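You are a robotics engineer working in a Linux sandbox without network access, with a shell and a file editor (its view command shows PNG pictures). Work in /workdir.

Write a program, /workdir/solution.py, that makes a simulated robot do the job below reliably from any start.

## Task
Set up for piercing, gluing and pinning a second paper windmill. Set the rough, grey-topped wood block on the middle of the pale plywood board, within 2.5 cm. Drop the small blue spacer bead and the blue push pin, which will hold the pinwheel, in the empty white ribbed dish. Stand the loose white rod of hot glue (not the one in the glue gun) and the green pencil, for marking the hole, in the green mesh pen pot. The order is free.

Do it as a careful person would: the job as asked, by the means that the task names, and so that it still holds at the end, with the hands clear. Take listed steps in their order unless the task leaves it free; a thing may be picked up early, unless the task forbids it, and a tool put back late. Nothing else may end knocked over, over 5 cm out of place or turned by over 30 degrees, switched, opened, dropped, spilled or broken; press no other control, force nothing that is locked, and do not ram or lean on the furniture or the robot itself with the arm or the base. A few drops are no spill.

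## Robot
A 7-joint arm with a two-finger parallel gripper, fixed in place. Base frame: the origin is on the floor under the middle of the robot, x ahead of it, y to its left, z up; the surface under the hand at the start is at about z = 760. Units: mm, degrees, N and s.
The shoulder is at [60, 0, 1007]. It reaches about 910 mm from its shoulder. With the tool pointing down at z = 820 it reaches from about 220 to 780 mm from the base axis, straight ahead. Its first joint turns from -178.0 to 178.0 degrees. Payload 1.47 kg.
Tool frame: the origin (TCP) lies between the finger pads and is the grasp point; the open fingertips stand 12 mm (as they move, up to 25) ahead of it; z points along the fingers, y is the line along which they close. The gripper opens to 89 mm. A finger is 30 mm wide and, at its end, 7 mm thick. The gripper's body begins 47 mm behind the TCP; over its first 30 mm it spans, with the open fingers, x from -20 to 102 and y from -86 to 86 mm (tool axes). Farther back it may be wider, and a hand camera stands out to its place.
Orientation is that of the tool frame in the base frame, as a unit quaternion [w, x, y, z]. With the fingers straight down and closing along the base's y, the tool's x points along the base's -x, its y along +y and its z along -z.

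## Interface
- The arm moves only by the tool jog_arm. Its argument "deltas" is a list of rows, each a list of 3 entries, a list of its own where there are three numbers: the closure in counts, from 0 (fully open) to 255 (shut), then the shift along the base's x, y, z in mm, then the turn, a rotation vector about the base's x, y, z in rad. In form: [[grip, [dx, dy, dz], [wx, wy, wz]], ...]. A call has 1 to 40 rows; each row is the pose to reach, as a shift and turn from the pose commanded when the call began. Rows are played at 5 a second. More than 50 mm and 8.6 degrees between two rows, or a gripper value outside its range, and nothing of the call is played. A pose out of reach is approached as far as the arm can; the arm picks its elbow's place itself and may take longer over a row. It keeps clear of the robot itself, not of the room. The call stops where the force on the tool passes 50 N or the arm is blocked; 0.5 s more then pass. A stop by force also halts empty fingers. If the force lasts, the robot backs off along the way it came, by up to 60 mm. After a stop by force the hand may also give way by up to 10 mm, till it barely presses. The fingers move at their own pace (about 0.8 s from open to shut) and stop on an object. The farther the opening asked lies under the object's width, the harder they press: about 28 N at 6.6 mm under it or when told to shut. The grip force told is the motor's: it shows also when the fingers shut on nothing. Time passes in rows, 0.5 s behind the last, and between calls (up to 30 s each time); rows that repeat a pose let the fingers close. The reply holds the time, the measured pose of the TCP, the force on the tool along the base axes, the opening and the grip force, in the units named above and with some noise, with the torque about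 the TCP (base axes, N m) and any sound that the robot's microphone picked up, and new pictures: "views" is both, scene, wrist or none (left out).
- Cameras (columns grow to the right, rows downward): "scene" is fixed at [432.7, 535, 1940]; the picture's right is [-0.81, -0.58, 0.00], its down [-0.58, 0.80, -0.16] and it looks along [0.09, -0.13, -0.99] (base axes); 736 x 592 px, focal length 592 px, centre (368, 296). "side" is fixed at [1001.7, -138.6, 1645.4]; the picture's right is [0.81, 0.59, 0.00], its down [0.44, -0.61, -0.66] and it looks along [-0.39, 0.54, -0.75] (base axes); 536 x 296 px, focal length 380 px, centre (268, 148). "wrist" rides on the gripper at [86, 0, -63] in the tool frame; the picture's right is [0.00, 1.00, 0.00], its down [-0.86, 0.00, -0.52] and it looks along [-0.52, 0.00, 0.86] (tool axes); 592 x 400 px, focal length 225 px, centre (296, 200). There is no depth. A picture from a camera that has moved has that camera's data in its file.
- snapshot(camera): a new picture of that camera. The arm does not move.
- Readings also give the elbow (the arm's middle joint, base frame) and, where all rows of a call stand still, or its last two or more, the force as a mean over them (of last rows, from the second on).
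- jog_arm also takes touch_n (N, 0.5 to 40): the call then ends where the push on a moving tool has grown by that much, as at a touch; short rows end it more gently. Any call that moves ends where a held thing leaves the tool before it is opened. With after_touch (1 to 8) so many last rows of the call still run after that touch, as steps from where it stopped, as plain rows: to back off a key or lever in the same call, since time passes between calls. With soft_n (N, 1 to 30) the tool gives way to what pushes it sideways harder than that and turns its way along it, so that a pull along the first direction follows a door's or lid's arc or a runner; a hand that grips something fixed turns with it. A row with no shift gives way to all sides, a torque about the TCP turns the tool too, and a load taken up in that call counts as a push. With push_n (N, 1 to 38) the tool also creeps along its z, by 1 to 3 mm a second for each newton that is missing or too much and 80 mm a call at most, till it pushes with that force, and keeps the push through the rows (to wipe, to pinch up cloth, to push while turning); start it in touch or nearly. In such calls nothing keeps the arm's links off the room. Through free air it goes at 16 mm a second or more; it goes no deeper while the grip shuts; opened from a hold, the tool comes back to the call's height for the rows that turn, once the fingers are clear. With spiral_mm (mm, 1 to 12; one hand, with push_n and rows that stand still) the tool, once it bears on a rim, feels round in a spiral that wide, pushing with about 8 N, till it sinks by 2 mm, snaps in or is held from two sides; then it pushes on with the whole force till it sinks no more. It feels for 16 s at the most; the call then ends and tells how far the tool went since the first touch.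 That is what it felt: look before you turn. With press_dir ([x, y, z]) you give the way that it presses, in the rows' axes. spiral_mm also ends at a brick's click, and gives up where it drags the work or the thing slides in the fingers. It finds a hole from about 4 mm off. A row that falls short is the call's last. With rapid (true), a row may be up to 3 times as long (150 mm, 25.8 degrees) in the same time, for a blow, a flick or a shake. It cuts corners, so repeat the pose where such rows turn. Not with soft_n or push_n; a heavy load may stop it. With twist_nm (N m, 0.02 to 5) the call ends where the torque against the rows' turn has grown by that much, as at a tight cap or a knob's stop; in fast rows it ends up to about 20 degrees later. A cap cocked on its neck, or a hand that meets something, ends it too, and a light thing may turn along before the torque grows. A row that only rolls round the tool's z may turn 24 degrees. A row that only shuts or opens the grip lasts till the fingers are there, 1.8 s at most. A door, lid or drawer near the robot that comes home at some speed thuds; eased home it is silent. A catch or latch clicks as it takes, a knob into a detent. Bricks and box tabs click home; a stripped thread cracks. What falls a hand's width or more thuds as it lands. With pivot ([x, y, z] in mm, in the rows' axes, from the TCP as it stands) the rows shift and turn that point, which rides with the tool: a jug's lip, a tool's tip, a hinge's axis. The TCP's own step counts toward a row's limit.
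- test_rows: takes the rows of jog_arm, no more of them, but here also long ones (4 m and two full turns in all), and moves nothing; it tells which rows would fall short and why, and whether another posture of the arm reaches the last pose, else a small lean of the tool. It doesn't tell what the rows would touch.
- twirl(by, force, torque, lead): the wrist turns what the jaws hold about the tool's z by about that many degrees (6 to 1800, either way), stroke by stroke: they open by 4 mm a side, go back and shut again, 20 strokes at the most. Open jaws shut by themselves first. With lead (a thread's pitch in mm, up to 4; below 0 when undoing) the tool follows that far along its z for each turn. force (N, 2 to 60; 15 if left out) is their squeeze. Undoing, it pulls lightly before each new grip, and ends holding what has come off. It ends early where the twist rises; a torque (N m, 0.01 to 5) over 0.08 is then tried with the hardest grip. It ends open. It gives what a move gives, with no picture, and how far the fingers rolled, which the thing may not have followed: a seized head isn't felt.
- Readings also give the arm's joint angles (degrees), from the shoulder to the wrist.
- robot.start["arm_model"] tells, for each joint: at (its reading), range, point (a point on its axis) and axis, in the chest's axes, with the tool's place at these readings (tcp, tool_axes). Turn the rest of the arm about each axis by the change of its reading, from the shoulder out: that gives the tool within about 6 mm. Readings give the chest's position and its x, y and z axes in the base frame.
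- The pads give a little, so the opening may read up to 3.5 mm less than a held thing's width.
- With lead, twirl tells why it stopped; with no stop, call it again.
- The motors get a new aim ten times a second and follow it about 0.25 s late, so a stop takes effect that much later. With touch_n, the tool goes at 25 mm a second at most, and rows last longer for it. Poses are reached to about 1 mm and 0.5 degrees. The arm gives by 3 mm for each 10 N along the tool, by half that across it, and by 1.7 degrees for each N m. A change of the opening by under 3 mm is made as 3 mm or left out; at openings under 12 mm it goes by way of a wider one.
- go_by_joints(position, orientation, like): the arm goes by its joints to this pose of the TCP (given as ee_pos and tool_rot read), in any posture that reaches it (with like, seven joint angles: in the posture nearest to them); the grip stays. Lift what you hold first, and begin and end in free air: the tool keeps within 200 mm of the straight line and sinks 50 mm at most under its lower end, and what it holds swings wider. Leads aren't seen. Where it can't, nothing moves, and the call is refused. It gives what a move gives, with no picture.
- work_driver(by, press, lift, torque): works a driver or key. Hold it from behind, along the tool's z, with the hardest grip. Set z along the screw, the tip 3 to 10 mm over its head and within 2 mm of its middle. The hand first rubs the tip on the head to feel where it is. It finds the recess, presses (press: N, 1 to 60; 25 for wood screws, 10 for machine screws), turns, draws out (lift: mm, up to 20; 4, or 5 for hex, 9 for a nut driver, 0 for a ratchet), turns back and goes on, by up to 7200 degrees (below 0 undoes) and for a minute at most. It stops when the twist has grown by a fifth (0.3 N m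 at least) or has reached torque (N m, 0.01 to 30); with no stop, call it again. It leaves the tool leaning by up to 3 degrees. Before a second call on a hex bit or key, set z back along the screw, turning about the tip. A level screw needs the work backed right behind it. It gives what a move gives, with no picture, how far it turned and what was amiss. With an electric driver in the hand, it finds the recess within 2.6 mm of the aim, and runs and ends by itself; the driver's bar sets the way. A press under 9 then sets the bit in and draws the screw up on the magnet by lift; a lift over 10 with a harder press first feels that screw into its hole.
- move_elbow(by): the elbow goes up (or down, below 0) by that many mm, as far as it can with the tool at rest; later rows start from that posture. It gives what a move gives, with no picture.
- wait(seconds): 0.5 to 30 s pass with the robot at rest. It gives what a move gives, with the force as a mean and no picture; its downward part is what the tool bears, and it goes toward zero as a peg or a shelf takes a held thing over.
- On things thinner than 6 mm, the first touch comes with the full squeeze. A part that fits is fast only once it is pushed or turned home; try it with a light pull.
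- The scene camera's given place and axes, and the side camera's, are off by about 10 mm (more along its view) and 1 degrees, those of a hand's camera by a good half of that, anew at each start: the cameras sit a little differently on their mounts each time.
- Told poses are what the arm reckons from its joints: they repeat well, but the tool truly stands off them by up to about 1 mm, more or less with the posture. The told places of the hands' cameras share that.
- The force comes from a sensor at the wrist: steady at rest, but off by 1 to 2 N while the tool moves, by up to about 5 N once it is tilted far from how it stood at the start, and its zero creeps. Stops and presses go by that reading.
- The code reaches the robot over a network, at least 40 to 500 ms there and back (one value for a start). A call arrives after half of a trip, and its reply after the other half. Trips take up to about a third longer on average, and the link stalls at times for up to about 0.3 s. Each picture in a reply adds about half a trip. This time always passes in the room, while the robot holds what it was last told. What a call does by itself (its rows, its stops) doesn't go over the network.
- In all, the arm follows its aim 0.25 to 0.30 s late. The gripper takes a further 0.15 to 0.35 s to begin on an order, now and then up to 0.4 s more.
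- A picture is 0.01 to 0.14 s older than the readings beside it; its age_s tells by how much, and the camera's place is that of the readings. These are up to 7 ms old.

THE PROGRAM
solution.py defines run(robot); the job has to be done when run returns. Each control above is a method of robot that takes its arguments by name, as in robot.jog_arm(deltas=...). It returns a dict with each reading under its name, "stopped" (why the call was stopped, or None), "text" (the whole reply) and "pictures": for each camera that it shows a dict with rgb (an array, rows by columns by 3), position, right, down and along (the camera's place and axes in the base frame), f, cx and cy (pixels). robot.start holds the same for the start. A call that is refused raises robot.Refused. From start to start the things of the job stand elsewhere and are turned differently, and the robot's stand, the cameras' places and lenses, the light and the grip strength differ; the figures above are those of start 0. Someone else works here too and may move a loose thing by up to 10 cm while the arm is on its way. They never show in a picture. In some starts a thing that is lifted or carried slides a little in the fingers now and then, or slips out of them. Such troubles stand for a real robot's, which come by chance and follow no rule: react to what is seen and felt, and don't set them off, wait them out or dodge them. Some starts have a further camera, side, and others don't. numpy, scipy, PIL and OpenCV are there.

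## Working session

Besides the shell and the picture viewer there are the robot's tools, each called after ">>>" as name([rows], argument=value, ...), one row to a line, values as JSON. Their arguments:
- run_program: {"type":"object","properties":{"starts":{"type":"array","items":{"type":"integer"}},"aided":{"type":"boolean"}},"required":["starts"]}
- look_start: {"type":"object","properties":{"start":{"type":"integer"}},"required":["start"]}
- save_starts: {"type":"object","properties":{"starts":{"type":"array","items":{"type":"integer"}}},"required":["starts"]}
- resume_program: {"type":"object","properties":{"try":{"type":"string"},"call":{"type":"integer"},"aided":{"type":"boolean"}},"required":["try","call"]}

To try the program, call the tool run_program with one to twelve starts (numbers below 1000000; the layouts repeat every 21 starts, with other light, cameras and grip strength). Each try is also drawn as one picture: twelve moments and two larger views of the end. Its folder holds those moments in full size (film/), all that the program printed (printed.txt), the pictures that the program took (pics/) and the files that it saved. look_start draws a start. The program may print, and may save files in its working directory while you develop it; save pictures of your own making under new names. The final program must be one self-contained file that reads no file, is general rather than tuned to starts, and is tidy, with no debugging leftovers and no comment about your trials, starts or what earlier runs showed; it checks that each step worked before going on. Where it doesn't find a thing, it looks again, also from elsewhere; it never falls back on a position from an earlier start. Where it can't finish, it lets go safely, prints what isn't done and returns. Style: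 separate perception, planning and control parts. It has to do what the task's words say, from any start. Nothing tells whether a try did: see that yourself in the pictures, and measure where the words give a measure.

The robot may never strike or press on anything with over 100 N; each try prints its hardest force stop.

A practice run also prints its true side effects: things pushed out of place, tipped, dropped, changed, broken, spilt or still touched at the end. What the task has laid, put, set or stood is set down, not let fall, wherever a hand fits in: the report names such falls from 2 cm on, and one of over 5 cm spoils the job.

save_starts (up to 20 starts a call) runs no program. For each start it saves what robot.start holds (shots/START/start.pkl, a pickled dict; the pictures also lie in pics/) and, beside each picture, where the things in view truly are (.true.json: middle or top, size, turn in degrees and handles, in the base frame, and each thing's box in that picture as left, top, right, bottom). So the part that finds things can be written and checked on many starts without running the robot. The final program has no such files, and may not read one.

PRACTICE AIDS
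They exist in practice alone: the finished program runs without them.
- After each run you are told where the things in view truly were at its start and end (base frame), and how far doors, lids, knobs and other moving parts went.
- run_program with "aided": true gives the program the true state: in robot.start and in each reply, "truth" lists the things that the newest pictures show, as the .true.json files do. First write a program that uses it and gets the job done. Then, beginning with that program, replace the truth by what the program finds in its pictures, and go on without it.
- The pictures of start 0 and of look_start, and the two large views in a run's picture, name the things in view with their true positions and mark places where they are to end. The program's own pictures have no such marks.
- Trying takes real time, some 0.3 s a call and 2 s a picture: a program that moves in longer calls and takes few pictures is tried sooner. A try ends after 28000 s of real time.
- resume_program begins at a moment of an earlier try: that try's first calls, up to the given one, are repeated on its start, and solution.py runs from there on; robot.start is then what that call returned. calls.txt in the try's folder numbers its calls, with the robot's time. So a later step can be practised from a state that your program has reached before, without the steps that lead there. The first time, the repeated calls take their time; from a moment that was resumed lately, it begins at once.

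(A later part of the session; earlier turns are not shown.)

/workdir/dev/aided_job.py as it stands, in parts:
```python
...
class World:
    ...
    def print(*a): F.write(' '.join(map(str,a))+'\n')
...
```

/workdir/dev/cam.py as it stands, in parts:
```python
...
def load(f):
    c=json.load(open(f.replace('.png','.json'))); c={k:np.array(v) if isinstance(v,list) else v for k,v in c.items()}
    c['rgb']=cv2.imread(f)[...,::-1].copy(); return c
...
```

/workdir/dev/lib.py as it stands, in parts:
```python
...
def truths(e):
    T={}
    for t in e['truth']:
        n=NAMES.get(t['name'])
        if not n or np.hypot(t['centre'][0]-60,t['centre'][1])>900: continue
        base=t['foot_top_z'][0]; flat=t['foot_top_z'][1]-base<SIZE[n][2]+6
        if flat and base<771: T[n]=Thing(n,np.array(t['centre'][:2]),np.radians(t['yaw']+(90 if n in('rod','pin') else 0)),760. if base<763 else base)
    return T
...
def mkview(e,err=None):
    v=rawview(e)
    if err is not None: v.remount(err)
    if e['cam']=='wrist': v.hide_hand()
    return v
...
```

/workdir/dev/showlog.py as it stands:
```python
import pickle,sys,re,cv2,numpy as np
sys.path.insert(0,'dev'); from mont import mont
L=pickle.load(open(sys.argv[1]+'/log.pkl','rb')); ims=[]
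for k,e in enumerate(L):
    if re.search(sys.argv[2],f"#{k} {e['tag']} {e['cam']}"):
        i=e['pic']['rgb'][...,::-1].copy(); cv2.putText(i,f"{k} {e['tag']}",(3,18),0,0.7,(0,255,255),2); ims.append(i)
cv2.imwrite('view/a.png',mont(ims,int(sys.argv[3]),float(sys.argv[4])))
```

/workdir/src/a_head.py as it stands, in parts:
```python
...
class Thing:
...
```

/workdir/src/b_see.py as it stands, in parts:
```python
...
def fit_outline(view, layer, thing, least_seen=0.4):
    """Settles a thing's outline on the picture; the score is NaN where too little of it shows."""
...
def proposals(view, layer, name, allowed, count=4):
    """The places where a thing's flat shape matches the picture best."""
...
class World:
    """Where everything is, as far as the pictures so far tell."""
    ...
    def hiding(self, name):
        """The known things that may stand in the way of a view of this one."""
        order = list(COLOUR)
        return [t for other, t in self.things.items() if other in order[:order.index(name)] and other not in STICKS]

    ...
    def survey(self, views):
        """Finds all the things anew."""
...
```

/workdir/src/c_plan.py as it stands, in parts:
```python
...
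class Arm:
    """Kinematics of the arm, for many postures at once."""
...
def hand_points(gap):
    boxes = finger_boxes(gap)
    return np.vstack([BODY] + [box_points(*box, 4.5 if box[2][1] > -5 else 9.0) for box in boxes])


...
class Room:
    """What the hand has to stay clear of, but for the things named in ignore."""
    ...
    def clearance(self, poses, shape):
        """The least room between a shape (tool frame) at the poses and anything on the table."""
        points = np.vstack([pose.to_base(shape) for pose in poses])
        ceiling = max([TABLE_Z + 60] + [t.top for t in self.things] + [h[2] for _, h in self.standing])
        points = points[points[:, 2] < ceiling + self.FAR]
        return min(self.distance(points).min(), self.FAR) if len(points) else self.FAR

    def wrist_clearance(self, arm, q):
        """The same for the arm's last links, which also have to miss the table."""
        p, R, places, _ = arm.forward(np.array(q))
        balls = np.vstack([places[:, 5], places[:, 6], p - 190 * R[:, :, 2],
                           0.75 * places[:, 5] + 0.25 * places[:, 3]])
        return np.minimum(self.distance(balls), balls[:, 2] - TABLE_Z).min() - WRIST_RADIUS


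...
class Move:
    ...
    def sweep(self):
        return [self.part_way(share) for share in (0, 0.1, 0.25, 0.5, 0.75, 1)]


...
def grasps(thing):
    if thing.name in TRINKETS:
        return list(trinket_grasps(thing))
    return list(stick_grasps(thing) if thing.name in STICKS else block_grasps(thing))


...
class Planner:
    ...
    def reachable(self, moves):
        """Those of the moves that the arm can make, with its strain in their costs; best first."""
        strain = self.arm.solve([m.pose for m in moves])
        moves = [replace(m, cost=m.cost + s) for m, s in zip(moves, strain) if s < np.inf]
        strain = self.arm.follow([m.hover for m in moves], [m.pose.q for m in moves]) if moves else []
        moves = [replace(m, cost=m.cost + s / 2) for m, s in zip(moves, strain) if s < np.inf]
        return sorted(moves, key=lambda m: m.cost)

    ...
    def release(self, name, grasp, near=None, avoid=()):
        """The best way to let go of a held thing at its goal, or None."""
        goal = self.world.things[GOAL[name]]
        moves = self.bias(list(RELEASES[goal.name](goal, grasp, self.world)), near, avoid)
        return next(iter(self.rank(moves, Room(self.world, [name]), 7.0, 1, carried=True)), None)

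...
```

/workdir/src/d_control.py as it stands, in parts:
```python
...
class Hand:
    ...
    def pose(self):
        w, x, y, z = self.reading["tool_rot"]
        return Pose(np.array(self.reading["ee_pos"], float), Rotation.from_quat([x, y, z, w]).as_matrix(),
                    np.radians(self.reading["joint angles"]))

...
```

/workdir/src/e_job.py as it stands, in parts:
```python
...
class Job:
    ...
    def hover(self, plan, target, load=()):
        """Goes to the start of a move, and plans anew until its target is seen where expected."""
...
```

>>> run_program(starts=[2,23,3,6,8,13,19,21], aided=true)

```text
start 2: the program ran to its end; ended at 251 s after 161 calls; force stops 0; side effects: none; picture: runs/011_start2/film.png
truly, at the start (base frame, mm): rough wood block middle [140.0, 675.0, 782.0], turned -45.0 degrees; plywood base board middle [499.0, 648.0, 764.0], turned -166.0 degrees; paint dish middle [585.0, 301.0, 783.0], turned 41.0 degrees; hot glue refill middle [523.0, 495.0, 763.0], turned -45.0 degrees; pen pot middle [759.0, 64.0, 809.0], turned 12.0 degrees; wooden windmill stand middle [1026.0, 719.0, 782.0], turned 41.0 degrees; pencil middle [596.0, 478.0, 764.0], turned 61.0 degrees
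truly, at the end (base frame, mm): rough wood block middle [500.0, 656.0, 791.0], turned -122.0 degrees; plywood base board middle [499.0, 648.0, 764.0], turned -166.0 degrees; spacer bead middle [578.0, 296.0, 771.0], turned 61.0 degrees; paint dish middle [585.0, 301.0, 783.0], turned 41.0 degrees; push pin middle [609.0, 310.0, 773.0], turned -70.0 degrees; hot glue refill middle [764.0, 78.0, 812.0], turned 160.0 degrees; pen pot middle [759.0, 64.0, 809.0], turned 12.0 degrees; wooden windmill stand middle [1026.0, 719.0, 782.0], turned 41.0 degrees; pencil middle [769.0, 76.0, 835.0], turned -120.0 degrees; bradawl middle [897.0, 266.0, 769.0], turned 133.0 degrees; hot glue gun middle [1039.0, 185.0, 810.0], turned -173.0 degrees; bamboo stick middle [847.0, 398.0, 762.0], turned 42.0 degrees; bamboo stick middle [817.0, 414.0, 762.0], turned 48.0 degrees
truly, parts that move: chequered pinwheel hub turns from 0 (shut) to 360 (open) degrees: 0 at the start, 0 to 0 on the way, 0 at the end; glue gun switch slides from 0 (shut) to 8 (open) mm: 0 at the start, 0 to 0 on the way, 0 at the end; glue gun trigger slides from 0 (shut) to 12 (open) mm: -0 at the start, -0 to -0 on the way, -0 at the end
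Done: block on the board, bead and pin in the dish, rod and pencil in the pot.

start 23: the program ran to its end; ended at 264 s after 163 calls; force stops 0; side effects: none; picture: runs/011_start23/film.png
truly, at the start (base frame, mm): rough wood block middle [140.0, 675.0, 782.0], turned -45.0 degrees; plywood base board middle [499.0, 648.0, 764.0], turned -166.0 degrees; paint dish middle [585.0, 301.0, 783.0], turned 41.0 degrees; push pin middle [501.0, 331.0, 764.0], turned -45.0 degrees; hot glue refill middle [523.0, 495.0, 763.0], turned -45.0 degrees; pen pot middle [759.0, 64.0, 809.0], turned 12.0 degrees; wooden windmill stand middle [1026.0, 719.0, 782.0], turned 41.0 degrees; pencil middle [596.0, 478.0, 764.0], turned 61.0 degrees
truly, at the end (base frame, mm): rough wood block middle [500.0, 650.0, 791.0], turned -136.0 degrees; plywood base board middle [499.0, 648.0, 764.0], turned -166.0 degrees; spacer bead middle [575.0, 292.0, 771.0], turned 55.0 degrees; paint dish middle [585.0, 301.0, 783.0], turned 41.0 degrees; push pin middle [597.0, 312.0, 773.0], turned -50.0 degrees; hot glue refill middle [765.0, 81.0, 812.0], turned 162.0 degrees; pen pot middle [759.0, 64.0, 809.0], turned 12.0 degrees; wooden windmill stand middle [1026.0, 719.0, 782.0], turned 41.0 degrees; pencil middle [774.0, 59.0, 835.0], turned 159.0 degrees; bradawl middle [897.0, 266.0, 769.0], turned 133.0 degrees; hot glue gun middle [1039.0, 185.0, 810.0], turned -173.0 degrees; bamboo stick middle [847.0, 398.0, 762.0], turned 42.0 degrees; bamboo stick middle [817.0, 414.0, 762.0], turned 48.0 degrees
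truly, parts that move: chequered pinwheel hub turns from 0 (shut) to 360 (open) degrees: 0 at the start, 0 to 0 on the way, 0 at the end; glue gun switch slides from 0 (shut) to 8 (open) mm: 0 at the start, 0 to 0 on the way, 0 at the end; glue gun trigger slides from 0 (shut) to 12 (open) mm: -0 at the start, -0 to -0 on the way, -0 at the end
Done: block on the board, bead and pin in the dish, rod and pencil in the pot.

start 3: the program ran to its end; ended at 259 s after 162 calls; force stops 0; side effects: none; picture: runs/011_start3/film.png
truly, at the start (base frame, mm): rough wood block middle [213.0, 765.0, 782.0], turned -45.0 degrees; plywood base board middle [338.0, 606.0, 764.0], turned -125.0 degrees; paint dish middle [498.0, 296.0, 783.0], turned -33.0 degrees; hot glue refill middle [417.0, 530.0, 763.0], turned -45.0 degrees; pen pot middle [595.0, 171.0, 809.0], turned -6.0 degrees; wooden windmill stand middle [912.0, 743.0, 782.0], turned -45.0 degrees; pencil middle [302.0, 396.0, 764.0], turned 14.0 degrees
truly, at the end (base frame, mm): rough wood block middle [339.0, 610.0, 791.0], turned -125.0 degrees; plywood base board middle [339.0, 607.0, 764.0], turned -125.0 degrees; spacer bead middle [501.0, 300.0, 771.0], turned -39.0 degrees; paint dish middle [498.0, 296.0, 783.0], turned -33.0 degrees; push pin middle [496.0, 294.0, 774.0], turned -57.0 degrees; hot glue refill middle [583.0, 179.0, 811.0], turned -139.0 degrees; pen pot middle [595.0, 171.0, 809.0], turned -6.0 degrees; wooden windmill stand middle [912.0, 743.0, 782.0], turned -45.0 degrees; pencil middle [589.0, 185.0, 835.0], turned -64.0 degrees; bradawl middle [791.0, 301.0, 769.0], turned 133.0 degrees; bamboo stick middle [710.0, 449.0, 762.0], turned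 48.0 degrees; bamboo stick middle [741.0, 433.0, 762.0], turned 42.0 degrees; hot glue gun middle [933.0, 220.0, 810.0], turned -173.0 degrees
truly, parts that move: chequered pinwheel hub turns from 0 (shut) to 360 (open) degrees: 0 at the start, 0 to 0 on the way, 0 at the end
Done: block on the board, bead and pin in the dish, rod and pencil in the pot.

start 6: the program ran to its end; ended at 222 s after 158 calls; force stops 0; side effects: none; picture: runs/011_start6/film.png
truly, at the start (base frame, mm): rough wood block middle [135.0, 552.0, 782.0], turned -45.0 degrees; plywood base board middle [293.0, 542.0, 764.0], turned 144.0 degrees; paint dish middle [423.0, 191.0, 783.0], turned -23.0 degrees; push pin middle [395.0, 296.0, 764.0], turned -45.0 degrees; hot glue refill middle [417.0, 460.0, 763.0], turned -45.0 degrees; pen pot middle [700.0, 26.0, 809.0], turned 126.0 degrees; wooden windmill stand middle [924.0, 707.0, 782.0], turned -134.0 degrees; pencil middle [616.0, 428.0, 764.0], turned -93.0 degrees
truly, at the end (base frame, mm): rough wood block middle [294.0, 538.0, 791.0], turned -37.0 degrees; plywood base board middle [293.0, 543.0, 764.0], turned 144.0 degrees; paint dish middle [423.0, 191.0, 783.0], turned -23.0 degrees; hot glue refill middle [698.0, 41.0, 812.0], turned -178.0 degrees; pen pot middle [700.0, 26.0, 809.0], turned 126.0 degrees; wooden windmill stand middle [924.0, 707.0, 782.0], turned -134.0 degrees; pencil middle [713.0, 35.0, 836.0], turned 39.0 degrees; bradawl middle [791.0, 230.0, 769.0], turned 133.0 degrees; hot glue gun middle [933.0, 150.0, 810.0], turned -173.0 degrees; glue gun trigger middle [940.0, 150.0, 799.0], slid to -0.0 (shut 0.0, open 12.0); bamboo stick middle [741.0, 362.0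, 762.0], turned 42.0 degrees; bamboo stick middle [710.0, 379.0, 762.0], turned 48.0 degrees
truly, parts that move: chequered pinwheel hub turns from 0 (shut) to 360 (open) degrees: 0 at the start, 0 to 0 on the way, 0 at the end; glue gun switch slides from 0 (shut) to 8 (open) mm: 0 at the start, 0 to 0 on the way, 0 at the end; glue gun trigger slides from 0 (shut) to 12 (open) mm: -0 at the start, -0 to -0 on the way, -0 at the end
Done: block on the board, bead and pin in the dish, rod and pencil in the pot.

start 8: the program ran to its end; ended at 233 s after 161 calls; force stops 0; side effects: none; picture: runs/011_start8/film.png
truly, at the start (base frame, mm): rough wood block middle [413.0, 531.0, 782.0], turned -90.0 degrees; plywood base board middle [538.0, 179.0, 764.0], turned 159.0 degrees; paint dish middle [508.0, -112.0, 783.0], turned -134.0 degrees; hot glue refill middle [620.0, 80.0, 763.0], turned -90.0 degrees; pen pot middle [576.0, -355.0, 809.0], turned 162.0 degrees; wooden windmill stand middle [1120.0, -120.0, 782.0], turned -90.0 degrees; pencil middle [760.0, 5.0, 764.0], turned 172.0 degrees
truly, at the end (base frame, mm): rough wood block middle [535.0, 178.0, 791.0], turned 160.0 degrees; plywood base board middle [538.0, 179.0, 764.0], turned 159.0 degrees; paint dish middle [508.0, -112.0, 783.0], turned -134.0 degrees; push pin middle [507.0, -113.0, 772.0], turned -113.0 degrees; hot glue refill middle [570.0, -357.0, 803.0], turned 141.0 degrees; pen pot middle [573.0, -358.0, 809.0], turned 161.0 degrees; wooden windmill stand middle [1120.0, -120.0, 782.0], turned -90.0 degrees; pencil middle [562.0, -371.0, 836.0], turned -142.0 degrees; bradawl middle [722.0, -347.0, 769.0], turned 88.0 degrees; hot glue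 gun middle [765.0, -504.0, 810.0], turned 142.0 degrees; bamboo stick middle [780.0, -218.0, 762.0], turned -3.0 degrees; bamboo stick middle [770.0, -185.0, 762.0], turned 3.0 degrees
truly, parts that move: chequered pinwheel hub turns from 0 (shut) to 360 (open) degrees: 0 at the start, 0 to 0 on the way, 0 at the end
Done: block on the board, bead and pin in the dish, rod and pencil in the pot.

start 13: the program ran to its end; ended at 246 s after 156 calls; force stops 0; side effects: none; picture: runs/011_start13/film.png
truly, at the start (base frame, mm): rough wood block middle [287.0, 435.0, 782.0], turned -45.0 degrees; plywood base board middle [365.0, 610.0, 764.0], turned -126.0 degrees; paint dish middle [436.0, 195.0, 783.0], turned 41.0 degrees; hot glue refill middle [417.0, 460.0, 763.0], turned -45.0 degrees; pen pot middle [548.0, 82.0, 809.0], turned -53.0 degrees; wooden windmill stand middle [943.0, 723.0, 782.0], turned -144.0 degrees; pencil middle [602.0, 132.0, 764.0], turned 130.0 degrees
truly, at the end (base frame, mm): rough wood block middle [361.0, 612.0, 791.0], turned -126.0 degrees; plywood base board middle [365.0, 610.0, 764.0], turned -126.0 degrees; spacer bead middle [444.0, 195.0, 771.0], turned -8.0 degrees; paint dish middle [436.0, 195.0, 783.0], turned 41.0 degrees; push pin middle [434.0, 194.0, 773.0], turned -46.0 degrees; hot glue refill middle [534.0, 77.0, 812.0], turned -80.0 degrees; pen pot middle [548.0, 82.0, 809.0], turned -53.0 degrees; wooden windmill stand middle [943.0, 723.0, 782.0], turned -144.0 degrees; pencil middle [536.0, 93.0, 836.0], turned 141.0 degrees; bradawl middle [791.0, 230.0, 769.0], turned 133.0 degrees; bamboo stick middle [710.0, 379.0, 762.0], turned 48.0 degrees; bamboo stick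 middle [741.0, 362.0, 762.0], turned 42.0 degrees
truly, parts that move: chequered pinwheel hub turns from 0 (shut) to 360 (open) degrees: 0 at the start, 0 to 0 on the way, 0 at the end; glue gun trigger slides from 0 (shut) to 12 (open) mm: -0 at the start, -0 to -0 on the way, -0 at the end
Done: block on the board, bead and pin in the dish, rod and pencil in the pot.

start 19: the program ran to its end; ended at 400 s after 260 calls; force stops 0; side effects: none; picture: runs/011_start19/film.png
truly, at the start (base frame, mm): rough wood block middle [254.0, 491.0, 782.0], turned -45.0 degrees; plywood base board middle [578.0, 408.0, 764.0], turned 138.0 degrees; spacer bead middle [445.0, 581.0, 763.0], turned -92.0 degrees; paint dish middle [498.0, 263.0, 783.0], turned 168.0 degrees; hot glue refill middle [488.0, 531.0, 763.0], turned -45.0 degrees; pen pot middle [790.0, 58.0, 809.0], turned -145.0 degrees; wooden windmill stand middle [983.0, 743.0, 782.0], turned -45.0 degrees; pencil middle [720.0, 298.0, 764.0], turned -144.0 degrees
truly, at the end (base frame, mm): rough wood block middle [576.0, 404.0, 791.0], turned -42.0 degrees; plywood base board middle [578.0, 408.0, 764.0], turned 138.0 degrees; spacer bead middle [502.0, 270.0, 771.0], turned -93.0 degrees; paint dish middle [498.0, 263.0, 783.0], turned 168.0 degrees; hot glue refill middle [799.0, 45.0, 812.0], turned 22.0 degrees; pen pot middle [790.0, 58.0, 809.0], turned -145.0 degrees; wooden windmill stand middle [983.0, 743.0, 782.0], turned -45.0 degrees; pencil middle [755.0, 169.0, 764.0], turned -92.0 degrees; hot glue gun middle [1004.0, 220.0, 810.0], turned -173.0 degrees; bradawl middle [862.0, 301.0, 769.0], turned 133.0 degrees; glue gun trigger middle [1010.0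, 221.0, 799.0], slid to -0.0 (shut 0.0, open 12.0); bamboo stick middle [812.0, 433.0, 762.0], turned 42.0 degrees
truly, parts that move: chequered pinwheel hub turns from 0 (shut) to 360 (open) degrees: 0 at the start, 0 to 0 on the way, 0 at the end; glue gun trigger slides from 0 (shut) to 12 (open) mm: -0 at the start, -0 to -0 on the way, -0 at the end
block: the block is not where it was
block: it slipped out of the fingers
pencil: it slipped out of the fingers
pencil: it slipped out of the fingers
pencil: no way to get at the pencil
pencil: no way to get at the pencil
pencil: no way to get at the pencil
pencil: no way to get at the pencil
board: the board was not found
Not done: the pencil was not seen at its place (pot).

start 21: the program ran to its end; ended at 238 s after 160 calls; force stops 0; side effects: none; picture: runs/011_start21/film.png
truly, at the start (base frame, mm): rough wood block middle [252.0, 466.0, 782.0], turned -45.0 degrees; plywood base board middle [417.0, 625.0, 764.0], turned -87.0 degrees; spacer bead middle [343.0, 492.0, 763.0], turned -55.0 degrees; paint dish middle [565.0, 472.0, 783.0], turned -87.0 degrees; hot glue refill middle [452.0, 495.0, 763.0], turned -45.0 degrees; pen pot middle [612.0, 130.0, 809.0], turned -156.0 degrees; wooden windmill stand middle [947.0, 707.0, 782.0], turned -45.0 degrees; pencil middle [670.0, 200.0, 764.0], turned 141.0 degrees
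truly, at the end (base frame, mm): rough wood block middle [415.0, 628.0, 791.0], turned -87.0 degrees; plywood base board middle [417.0, 625.0, 764.0], turned -87.0 degrees; paint dish middle [565.0, 472.0, 783.0], turned -87.0 degrees; push pin middle [588.0, 480.0, 772.0], turned -41.0 degrees; hot glue refill middle [611.0, 116.0, 812.0], turned -18.0 degrees; pen pot middle [612.0, 130.0, 809.0], turned -156.0 degrees; wooden windmill stand middle [947.0, 707.0, 782.0], turned -45.0 degrees; pencil middle [602.0, 117.0, 836.0], turned -116.0 degrees; bradawl middle [827.0, 266.0, 769.0], turned 133.0 degrees; bamboo stick middle [746.0, 414.0, 762.0], turned 48.0 degrees; bamboo stick middle [776.0, 398.0, 762.0], turned 42.0 degrees; glue gun switch middle [993.0, 188.0, 862.0], slid to 0.0 (shut 0.0, open 8.0); hot glue gun middle [968.0, 185.0, 810.0], turned -173.0 degrees
truly, parts that move: chequered pinwheel hub turns from 0 (shut) to 360 (open) degrees: 0 at the start, 0 to 0 on the way, 0 at the end; glue gun switch slides from 0 (shut) to 8 (open) mm: 0 at the start, 0 to 0 on the way, 0 at the end; glue gun trigger slides from 0 (shut) to 12 (open) mm: -0 at the start, -0 to -0 on the way, -0 at the end
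Done: block on the board, bead and pin in the dish, rod and pencil in the pot.
```

```bash
cd /workdir; cat runs/011_start19/dbg.txt; echo; cat runs/011_start8/dbg.txt
```

```text
  17.7 survey#3 3 pot:0.73/1.0/7 dish:0.97/1.0/3 block:0.95/1.0/5 board:1.00/1.0/5 rod:1.00/1.0/4 pencil:0.85/1.0/9 bead:0.25/1.0/5 pin:0.22/1.0/8 4s
  17.7 GRASP bead [441.5, 576.9, 784.8] az 57 tilt 0 gap 30.0 cost 0.2 0.3s
  29.3   refresh#4 bead:0.31/1.0/1
  29.3   hover bead [443.8, 580.5, 784.8] az 57 tilt 0 gap 30.0 cost 0.2
  34.4   refresh#5 bead:0.35/1.0/1
  38.9   STOP stopped in row 6: the force on the tool changed by as much as was aske [444.9, 581.3, 784.9]
  43.0   picked gap 12.0 z 785.3
  49.9   inhand bead [-0.6, 0.1, 0.3] tilt 0 gap 12.0
  49.9   refresh#6 dish:0.70/0.7/0
  49.9   hover dish [502.3, 270.9, 802.0] az 60 tilt 0 gap 18.0 cost 0.2
  53.6   lowered True [0.1, -0.1, 0.1] [0.1, 0.2, -0.3] gap 12.0
  62.9   refresh#7 dish:0.80/1.0/2
  62.9 inspect#7 dish ['bead'] [(104, 1.0)]  
  62.9 GRASP pin [459.1, 362.0, 784.8] az 47 tilt 0 gap 30.0 cost 0.7 0.4s
  68.4   refresh#8 pin:0.31/1.0/7
  68.4   hover pin [461.0, 362.5, 784.8] az 47 tilt 0 gap 30.0 cost 0.7
  73.6   refresh#9 pin:0.31/1.0/5
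  78.0   STOP stopped in row 6: the force on the tool changed by as much as was aske [462.2, 364.2, 784.9]
  82.2   picked gap 8.4 z 785.3
  87.3   inhand pin [3.1, 0.2, 0.6] tilt 94 gap 8.4
  87.3   refresh#10 dish:0.71/0.8/1
  87.3   hover dish [490.6, 258.0, 802.0] az 40 tilt 0 gap 18.0 cost 0.5
  91.0   lowered True [0.2, 0.2, 0.4] [-0.1, -0.3, -0.3] gap 8.4
 100.2   refresh#11 dish:0.80/1.0/2
 100.2 inspect#11 dish ['bead', 'pin'] [(111, 1.1), (77, 2.4)]  
 100.2 GRASP block [252.0, 486.8, 802.5] az 135 tilt 0 gap 76.0 cost 0.5 0.3s
 105.6   refresh#12 block:0.94/1.0/1
 105.6   hover block [254.0, 491.6, 802.5] az 135 tilt 0 gap 76.0 cost 0.5
 110.3   MOVED block [254.0, 491.0, 782.0] [337.0, 494.0, 782.0] tilt 0
 110.3 PRINT block: the block is not where it was
 123.8 survey#16 3 pot:0.73/1.0/6 dish:0.97/1.0/3 block:0.90/1.0/6 board:1.00/1.0/5 rod:1.00/1.0/4 pencil:0.86/1.0/9 5s
 123.8 GRASP block [335.3, 488.5, 802.5] az 140 tilt 0 gap 76.0 cost 0.5 0.3s
 135.6   refresh#17 block:0.93/1.0/1
 135.6   hover block [336.3, 494.4, 802.5] az 139 tilt 0 gap 76.0 cost 0.5
 141.1   refresh#18 block:0.82/1.0/2
 148.7   picked gap 48.1 z 802.5
 150.3   STOP the held thing left the tool; the commanded pose is now the measured o [456.0, 449.5, 847.0]
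 151.4 PRINT block: it slipped out of the fingers
 162.6   MOVED block [337.0, 494.0, 782.0] [363.0, 491.0, 782.0] tilt 0
 169.2 survey#21 3 pot:0.73/1.0/6 dish:0.97/1.0/3 block:0.88/1.0/5 board:1.00/1.0/5 rod:1.00/1.0/4 pencil:0.85/1.0/9 4s
 169.2 GRASP block [361.4, 485.8, 802.5] az 140 tilt 0 gap 76.0 cost 0.5 0.3s
 180.8   refresh#22 block:0.94/1.0/0
 180.8   hover block [363.4, 491.1, 802.5] az 140 tilt 0 gap 76.0 cost 0.5
 186.3   refresh#23 block:0.83/1.0/1
 194.0   picked gap 48.1 z 802.5
 196.4   hover board [574.1, 405.3, 811.5] az 138 tilt 0 gap 68.0 cost 0.3
 201.0   STOP stopped in row 10: the force on the tool changed by as much as was ask [574.6, 405.5, 811.7]
 202.2   lowered True [0.6, 0.2, 0.3] [-0.1, -0.3, -2.3] gap 48.1
 213.2   refresh#24 block:0.91/1.0/1
 213.2   refresh#24 board:1.00/0.7/2
 213.2 inspect#24 board ['bead', 'block', 'pin']   [-2.0, -4.0, 27.0]
 213.2 GRASP rod [460.0, 504.1, 789.1] az 45 tilt 30 gap 26.0 cost 5.4 1.1s
 218.2   refresh#25 rod:1.00/1.0/2
 218.2   hover rod [462.3, 505.5, 789.1] az 45 tilt 30 gap 26.0 cost 5.4
 223.3   refresh#26 rod:1.00/1.0/1
 228.0   STOP stopped in row 6: the force on the tool changed by as much as was aske [463.1, 505.7, 789.1]
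 232.1   picked gap 6.7 z 789.5
 241.3   inhand rod [-0.4, -0.1, 0.6] tilt 19 gap 6.7
 241.3   refresh#27 pot:0.55/0.8/1
 241.3   hover pot [787.1, 62.2, 866.2] az 120 tilt 40 gap 15.0 cost 5.0
 252.1   lowered True [0.4, 0.1, -7.5] [0.6, 0.1, -0.1] gap 6.7
 263.1   refresh#28 pot:0.91/1.0/2
 263.1 inspect#28 pot ['bead', 'block', 'pin', 'rod']  [('rod', [-3.4, 1.4, -0.2], 24, 21)] 
 263.1 GRASP pencil [683.3, 273.4, 789.1] az 36 tilt 30 gap 26.0 cost 2.2 1.3s
 269.2   refresh#29 pencil:1.00/1.0/7
 269.2   hover pencil [685.9, 273.3, 789.1] az 35 tilt 30 gap 26.0 cost 2.2
 274.5   refresh#30 pencil:0.87/1.0/5
 278.9   STOP stopped in row 6: the force on the tool changed by as much as was aske [688.3, 273.2, 789.3]
 282.8   picked gap 7.6 z 789.7
 284.6   STOP the held thing left the tool; the commanded pose is now the measured o [690.4, 272.6, 960.5]
 285.8 PRINT pencil: it slipped out of the fingers
 294.7   MOVED pencil [720.0, 298.0, 764.0] [695.0, 281.0, 764.0] tilt 36
 300.5 survey#33 3 pot:0.73/1.0/6 dish:0.97/1.0/4 block:0.84/1.0/1 pencil:0.93/1.0/9 3s
 300.5 GRASP pencil [658.2, 256.1, 789.1] az 38 tilt 30 gap 26.0 cost 2.3 1.2s
 312.3   refresh#34 pencil:0.99/1.0/6
 312.3   hover pencil [661.4, 256.0, 789.1] az 38 tilt 30 gap 26.0 cost 2.3
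 317.6   refresh#35 pencil:0.90/1.0/5
 326.9   picked gap 6.7 z 789.1
 330.7   STOP the held thing left the tool; the commanded pose is now the measured o [724.3, 158.1, 964.1]
 331.9 PRINT pencil: it slipped out of the fingers
 340.6   MOVED pencil [695.0, 281.0, 764.0] [755.0, 169.0, 764.0] tilt 36
 346.3 survey#38 3 pot:0.73/1.0/6 dish:0.96/1.0/3 block:0.84/1.0/1 pencil:0.95/0.8/8 3s
 346.3 GRASP pencil None 0.4s
 346.3 PRINT pencil: no way to get at the pencil
 359.2 survey#41 3 pot:0.73/1.0/4 dish:0.97/1.0/3 block:0.84/1.0/1 pencil:0.97/0.8/7 3s
 359.2 GRASP pencil None 0.4s
 359.2 PRINT pencil: no way to get at the pencil
 372.2 survey#44 3 pot:0.73/1.0/6 dish:0.98/1.0/4 block:0.84/1.0/1 pencil:0.96/0.8/8 3s
 372.2 GRASP pencil None 0.4s
 372.2 PRINT pencil: no way to get at the pencil
 384.9 survey#47 3 pot:0.73/1.0/6 dish:0.97/1.0/4 block:0.84/1.0/1 pencil:0.95/0.8/8 3s
 384.9 GRASP pencil None 0.4s
 384.9 PRINT pencil: no way to get at the pencil
 393.8   refresh#48 dish:0.77/1.0/2
 393.8 inspect#48 dish ['bead', 'block', 'pin', 'rod'] [(111, 1.0), (69, 2.6)]  
 393.8 PRINT board: the board was not found
 399.5   refresh#49 pot:0.87/1.0/2
 399.5 inspect#49 pot ['bead', 'block', 'pin', 'rod']  [('rod', [-3.0, 2.0, -0.2], 24, 21)] 
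 399.5 PRINT Not done: the pencil was not seen at its place (pot).

  15.7 survey#4 4 pot:0.63/1.0/3 dish:0.97/1.0/3 block:0.67/1.0/7 board:1.00/1.0/3 rod:1.00/1.0/2 pencil:0.80/1.0/4 bead:0.23/1.0/4 pin:0.22/1.0 4s
  15.7 GRASP bead [427.2, 194.6, 784.8] az 23 tilt 0 gap 30.0 cost 0.2 0.4s
  27.3   refresh#5 bead:0.30/1.0/1
  27.3   hover bead [427.5, 197.8, 784.8] az 23 tilt 0 gap 30.0 cost 0.2
  32.9   refresh#6 bead:0.31/1.0/1
  36.9   STOP stopped in row 6: the force on the tool changed by as much as was aske [429.3, 199.1, 785.1]
  40.8   picked gap 11.2 z 785.5
  47.2   inhand bead [-1.4, -0.2, 0.6] tilt 0 gap 11.2
  47.2   refresh#7 dish:0.89/0.7/0
  47.2   hover dish [516.9, -108.9, 802.0] az 20 tilt 0 gap 18.0 cost 0.2
  50.6   lowered True [0.1, 0.2, 0.3] [0.4, -0.1, 0.0] gap 11.2
  59.1   refresh#8 dish:0.88/1.0/1
  59.1 inspect#8 dish ['bead'] [(100, 1.0)]  
  59.1 GRASP pin [481.9, -22.6, 784.8] az -21 tilt 0 gap 30.0 cost 4.2 0.4s
  64.0   refresh#9 pin:0.30/1.0/7
  64.0   hover pin [482.2, -20.3, 784.8] az -21 tilt 0 gap 30.0 cost 4.2
  68.8   refresh#10 pin:0.32/1.0/5
  72.7   STOP stopped in row 6: the force on the tool changed by as much as was aske [484.6, -19.9, 785.1]
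  76.5   picked gap 8.4 z 785.5
  79.7   inhand pin [4.6, 0.8, 0.6] tilt 95 gap 8.4
  79.7   refresh#11 dish:0.82/0.8/0
  79.7   hover dish [499.9, -109.1, 802.0] az -20 tilt 0 gap 18.0 cost 0.2
  83.1   lowered True [0.1, 0.0, -0.2] [0.4, -0.2, 0.1] gap 8.4
  91.8   refresh#12 dish:0.88/1.0/1
  91.8 inspect#12 dish ['bead', 'pin'] [(185, 2.8)]  
  91.8 GRASP block [410.9, 524.7, 802.5] az 90 tilt 0 gap 76.0 cost 0.4 0.3s
  99.2   refresh#13 block:0.47/1.0/2
  99.2 GRASP block [410.9, 531.7, 802.5] az 90 tilt 0 gap 76.0 cost 0.4 0.3s
 100.5   refresh#14 block:0.47/1.0/3
 100.5   hover block [410.9, 532.6, 802.5] az 91 tilt 0 gap 76.0 cost 0.4
 105.6   refresh#15 block:0.45/1.0/3
 112.8   picked gap 48.0 z 802.5
 116.8   hover board [536.5, 176.5, 811.5] az -20 tilt 0 gap 68.0 cost 0.3
 119.8   STOP stopped in row 3: the force on the tool changed by as much as was aske [536.4, 177.3, 818.7]
 120.9   lowered True [0.1, 0.8, 7.4] [0.0, -0.2, -1.8] gap 48.0
 129.1   refresh#16 block:0.86/1.0/1
 129.1   refresh#16 board:1.00/0.7/1
 129.1 inspect#16 board ['bead', 'block', 'pin']   [-3.0, -1.0, 27.0]
 129.1 GRASP rod [590.0, 77.6, 788.8] az 0 tilt 22 gap 26.0 cost 14.5 1.4s
 133.8   refresh#17 rod:1.00/1.0/1
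 133.8   hover rod [589.0, 79.7, 788.8] az 0 tilt 22 gap 26.0 cost 14.5
 138.6   refresh#18 rod:0.92/1.0/0
 142.5   STOP stopped in row 6: the force on the tool changed by as much as was aske [589.9, 80.2, 789.3]
 146.4   picked gap 6.8 z 789.7
 153.5   inhand rod [0.5, -0.1, -0.1] tilt 25 gap 6.8
 153.5   refresh#19 pot:0.56/0.7/1
 153.5   hover pot [572.0, -362.5, 861.5] az -120 tilt 42 gap 15.0 cost 11.0
 163.7   lowered True [0.4, 0.2, -7.0] [0.0, 0.2, 2.6] gap 6.8
 172.8   MOVED pot [576.0, -355.0, 809.0] [573.0, -358.0, 809.0] tilt 0
 172.8   refresh#20 pot:0.88/1.0/1
 172.8 inspect#20 pot ['bead', 'block', 'pin', 'rod']  [('rod', [-1.5, 0.9, 0.9], 41, 42)] 
 172.8 GRASP pencil [721.1, 8.7, 789.1] az -7 tilt 30 gap 26.0 cost 2.6 1.3s
 179.7   refresh#21 pencil:0.98/1.0/5
 179.7   hover pencil [719.3, 9.5, 789.1] az -7 tilt 30 gap 26.0 cost 2.6
 185.2   refresh#22 pencil:0.80/1.0/4
 189.4   STOP stopped in row 6: the force on the tool changed by as much as was aske [720.5, 9.8, 789.4]
 193.2   picked gap 7.6 z 789.8
 202.2   inhand pencil [3.8, -0.2, 2.6] tilt 61 gap 7.6
 202.2   refresh#23 pot:0.77/0.6/2
 202.2   hover pot [568.2, -369.9, 882.9] az 40 tilt 32 gap 15.0 cost 2.3
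 211.1   STOP stopped in row 12: the force on the tool changed by as much as was ask [568.4, -370.2, 887.7]
 212.1   lowered True [0.2, -0.6, 5.0] [0.4, -0.3, -1.2] gap 7.2
 221.9   refresh#24 pot:0.86/1.0/1
 221.9 inspect#24 pot ['bead', 'block', 'pencil', 'pin', 'rod']  [('rod', [2.8, 11.3, 8.3], 25, 42), ('pencil', [-7.4, -5.6, 7.2], 26, 55)] 
 224.7   refresh#25 dish:0.85/1.0/1
 224.7 inspect#25 dish ['bead', 'block', 'pencil', 'pin', 'rod'] [(185, 2.7)]  
 228.0   refresh#26 block:0.86/1.0/1
 228.0   refresh#26 board:1.00/0.7/2
 228.0 inspect#26 board ['bead', 'block', 'pencil', 'pin', 'rod']   [-3.0, -1.0, 27.0]
 232.6   refresh#27 pot:0.86/1.0/1
 232.6 inspect#27 pot ['bead', 'block', 'pencil', 'pin', 'rod']  [('rod', [4.2, 10.7, 8.2], 25, 42), ('pencil', [-7.1, -5.8, 7.2], 26, 55)] 
 232.6 PRINT Done: block on the board, bead and pin in the dish, rod and pencil in the pot.
```

View /workdir/runs/011_start19/film.png

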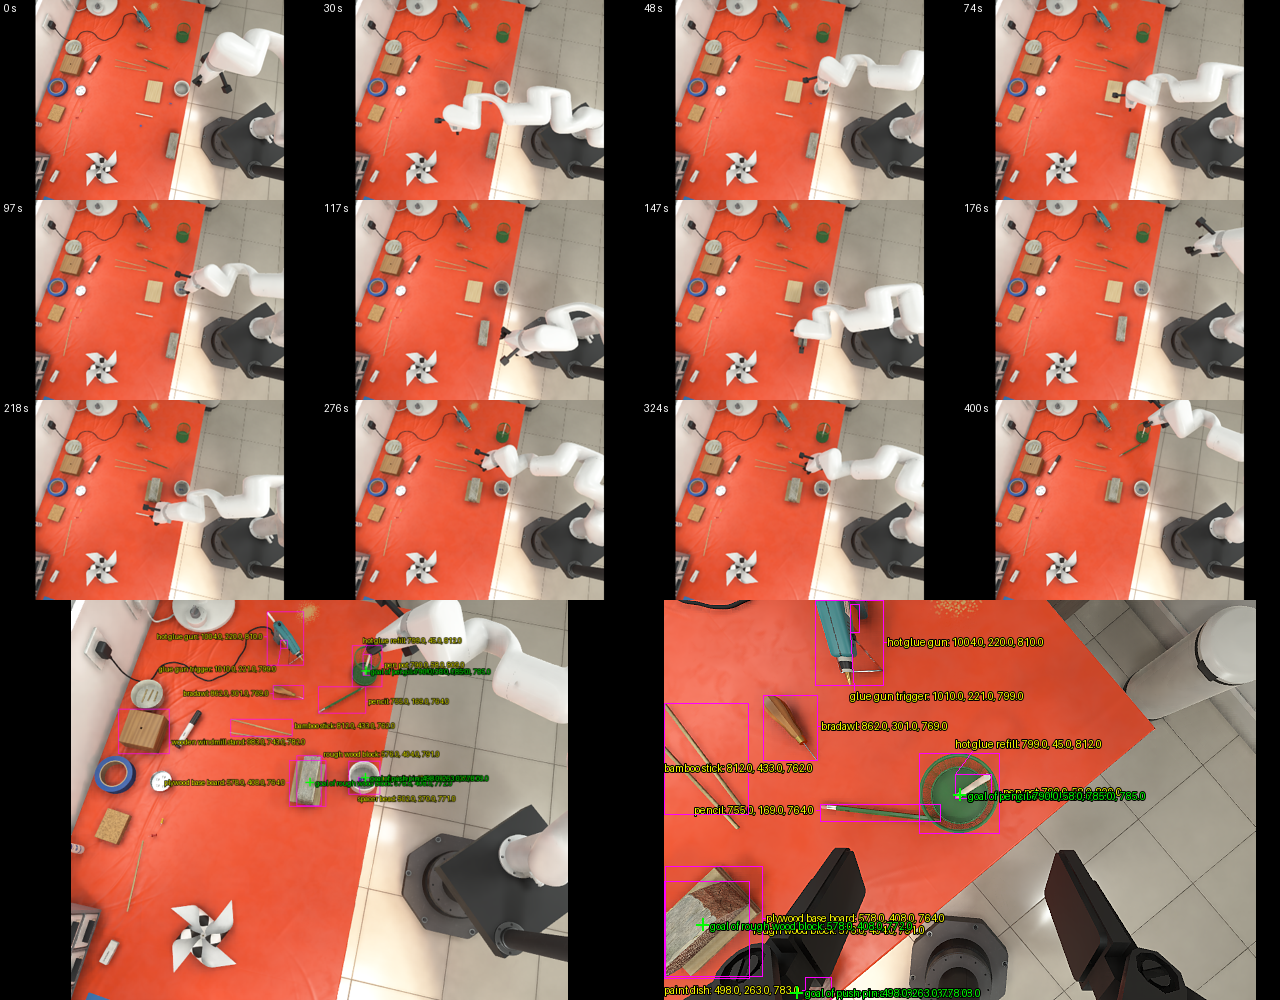

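```bash
cd /workdir; cat dev/perturb.py; cat > dev/case1.py <<'E'
import sys; sys.path.insert(0,'dev')
from lib import *
L=pickle.load(open('runs/011_start19/log.pkl','rb'))
st=pickle.load(open('shots/0/start.pkl','rb'))
arm=Arm(st)
e=L[42]; W=pickle.loads(e['world'])
views=[mkview(L[k],L[k]['mount']) for k in (39,40,41)]
w=World(arm.shoulder,None); w.standing=W['standing']; w.done={'bead','pin','block','rod'}
w.things={n:Thing(**d) for n,d in W['things'].items()}
w.survey(views)
for n,t in w.things.items(): print(n,t.xy,np.degrees(t.yaw),t.score,t.seen)
P=Planner(arm,w)
mv=grasps(w.things['pencil']); r=P.reachable(mv); print(len(mv),len(r))
room=Room(w,['pencil'])
for m in r[:40]: print(np.round(m.pose.p),round(np.degrees(m.tilt)),m.gap,round(m.cost,1),round(room.clearance(m.sweep(),hand_points(m.gap)),1),round(room.wrist_clearance(arm,[m.pose.q,m.hover.q]),1), P.release('pencil',m) is not None)
# board
T=truths(L[40]); b=T['board']
for v in views:
    layer=v.layer('tan',w.hiding('board'))
    f=fit_outline(v,layer,b,0.0); print(f.xy-b.xy,f.score,f.seen,[ (p.xy.round(),) for p in proposals(v,layer,'board',w.in_reach)])
E
python3 dev/case1.py; python3 dev/showlog.py runs/011_start8 '#(1[345]|19|20|24) ' 3 0.75
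```

```text
# how often the planner finds no way, for true layouts with one thing moved by up to 10 cm
from lib import *
from multiprocessing import Pool
class Flat:
    def distance(s,p): return np.full(len(p),999.)
def layout(s):
    T={}
    for k in (s,s+21):
        if k<40:
            for e in shot(k).values(): T.update(truths(e))
    return T
def job(a):
    s,seed=a; rng=np.random.default_rng(seed); st=shot(s)['wrist']['reading']; arm=Arm(st); T=layout(s); out=[]
    b=0 if s==8 else np.pi/4; edge=min(t.xy@heading(b)[:2] for t in T.values())-10
    w=World(arm.shoulder,Flat()); pl=Planner(arm,w)
    for n in GOAL:
        if n not in T: continue
        for k in range(200):
            w.things=dict(T); m=n if rng.random()<0.7 else GOAL[n]
            t=replace(T[m],xy=T[m].xy+heading(rng.uniform(0,7))[:2]*rng.uniform(40,100),yaw=T[m].yaw+rng.uniform(-.4,.4))
            L,W,_=SIZE[m]; P=hull_points(t) if m in HOLLOW else t.to_base(box_points((-L/2,L/2),(-W/2,W/2),(0,1),5))
            if t.xy@heading(b)[:2]>edge and all(thing_distance(o,P).min()>10 for q,o in T.items() if q!=m): break
        w.things[m]=t
        if n in STICKS: 
            w.things['block']=replace(T['board'],name='block',base=769.)
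            for q in TRINKETS: w.things.pop(q,None)
        g=pl.grasp(n)
        raw=pl.rank(grasps(w.things[n]),Room(w,[n]),12.,1) if g is None else None
        out.append((s,seed,n,m,None if g is None else round(float(g.cost),1),round(np.linalg.norm(w.things[n].xy-[60,0])),round(np.linalg.norm(w.things[GOAL[n]].xy-[60,0])),raw and round(float(raw[0].cost),1),round(np.degrees(wrap(w.things[n].yaw-arm.bearing(w.things[n].xy),np.pi)))))
    return out
if __name__=='__main__':
    R=sum(Pool(2).map(job,[(s,s+100*k) for s in range(21) for k in range(int(sys.argv[1]))],1),[])
    for n in GOAL:
        r=[x for x in R if x[2]==n]; c=[x[4] for x in r if x[4] is not None]
        print(n,len(r),np.percentile(c,[50,90,100]),'none:',[x for x in r if x[4] is None],'high:',[x for x in r if x[4] and x[4]>12])
pot [786.1606991   57.54702774] 0.0 0.7252869606018066 1.0
dish [494.91306857 263.05487176] 0.0 0.9687074979146321 1.0
block [575.48924495 403.27956873] 137.80927901861745 0.841845166855964 1.0
pencil [751.06973127 163.05958773] 88.46636099603671 0.9669577769744091 0.8478260869565217
280 141
[750. 128. 789.] 30 26.0 0.5 -1.5 4.9 True
[750. 115. 789.] 30 26.0 0.9 -1.7 4.9 True
[750. 132. 789.] 22 26.0 1.2 -1.4 13.7 True
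[750. 124. 789.] 38 26.0 1.3 -3.7 -6.6 True
[750. 140. 789.] 30 26.0 1.5 -1.4 4.9 True
[750. 128. 789.] 30 18.0 1.5 -1.5 5.0 True
[750. 119. 789.] 22 26.0 1.6 -1.5 13.7 True
[749. 100. 789.] 30 26.0 1.7 -3.2 5.8 True
[750. 111. 789.] 38 26.0 1.7 -2.3 -4.7 True
[750. 115. 789.] 30 18.0 1.9 -1.7 5.0 True
[750. 136. 788.] 14 26.0 2.0 -1.5 20.8 True
[751. 144. 789.] 22 26.0 2.2 -1.5 14.1 True
[750. 132. 789.] 22 18.0 2.2 -1.5 13.8 True
[750. 136. 789.] 38 26.0 2.3 -1.5 -7.0 True
[750. 123. 789.] 38 18.0 2.3 -3.8 -6.5 True
[750. 123. 788.] 14 26.0 2.4 -1.5 19.5 True
[749. 104. 789.] 22 26.0 2.4 -1.5 13.7 True
[750. 140. 789.] 30 18.0 2.5 -1.4 5.0 True
[749.  96. 789.] 38 26.0 2.5 -2.6 -0.1 True
[750. 119. 789.] 22 18.0 2.6 -1.5 13.8 True
[749. 100. 789.] 30 18.0 2.7 -3.2 5.9 True
[750. 110. 789.] 38 18.0 2.7 -2.4 -4.6 True
[750. 136. 788.] 14 18.0 3.0 -1.5 21.0 True
[751. 148. 788.] 14 26.0 3.0 -1.5 23.3 True
[750. 108. 788.] 14 26.0 3.2 -1.5 19.2 True
[751. 144. 789.] 22 18.0 3.2 -1.5 14.2 True
[750. 135. 789.] 38 18.0 3.3 -1.5 -6.9 True
[750. 123. 788.] 14 18.0 3.4 -1.4 19.7 True
[749. 104. 789.] 22 18.0 3.4 -1.5 13.8 True
[750. 127. 785.] 0 26.0 3.5 -1.4 29.8 True
[752. 200. 789.] 30 26.0 3.5 -1.4 14.9 False
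[751. 164. 789.] 30 26.0 3.5 -1.5 5.5 False
[749.  95. 789.] 38 18.0 3.5 -2.6 0.0 True
[750. 114. 785.] 0 26.0 3.8 -1.3 25.5 True
[751. 148. 788.] 14 18.0 4.0 -1.5 23.4 True
[753. 228. 789.] 30 26.0 4.0 -1.5 30.5 False
[750. 108. 788.] 14 18.0 4.2 -1.5 19.3 True
[751. 168. 789.] 22 26.0 4.2 -1.3 18.1 False
[752. 204. 789.] 22 26.0 4.2 -1.1 33.9 False
[752. 196. 789.] 38 26.0 4.3 -1.4 -3.6 False
[-0.1 -4.7] 1.0 0.34782608695652173 [(array([334., 319.]),), (array([206., 447.]),), (array([482., 171.]),)]
[-3.8 -1.7] 1.0 0.34782608695652173 [(array([381., 270.]),), (array([213., 438.]),)]
[14.2 -5.4] 0.5 0.043478260869565216 [(array([421., 231.]),), (array([693., -45.]),), (array([549.,  99.]),), (array([ 885., -225.]),)]
```

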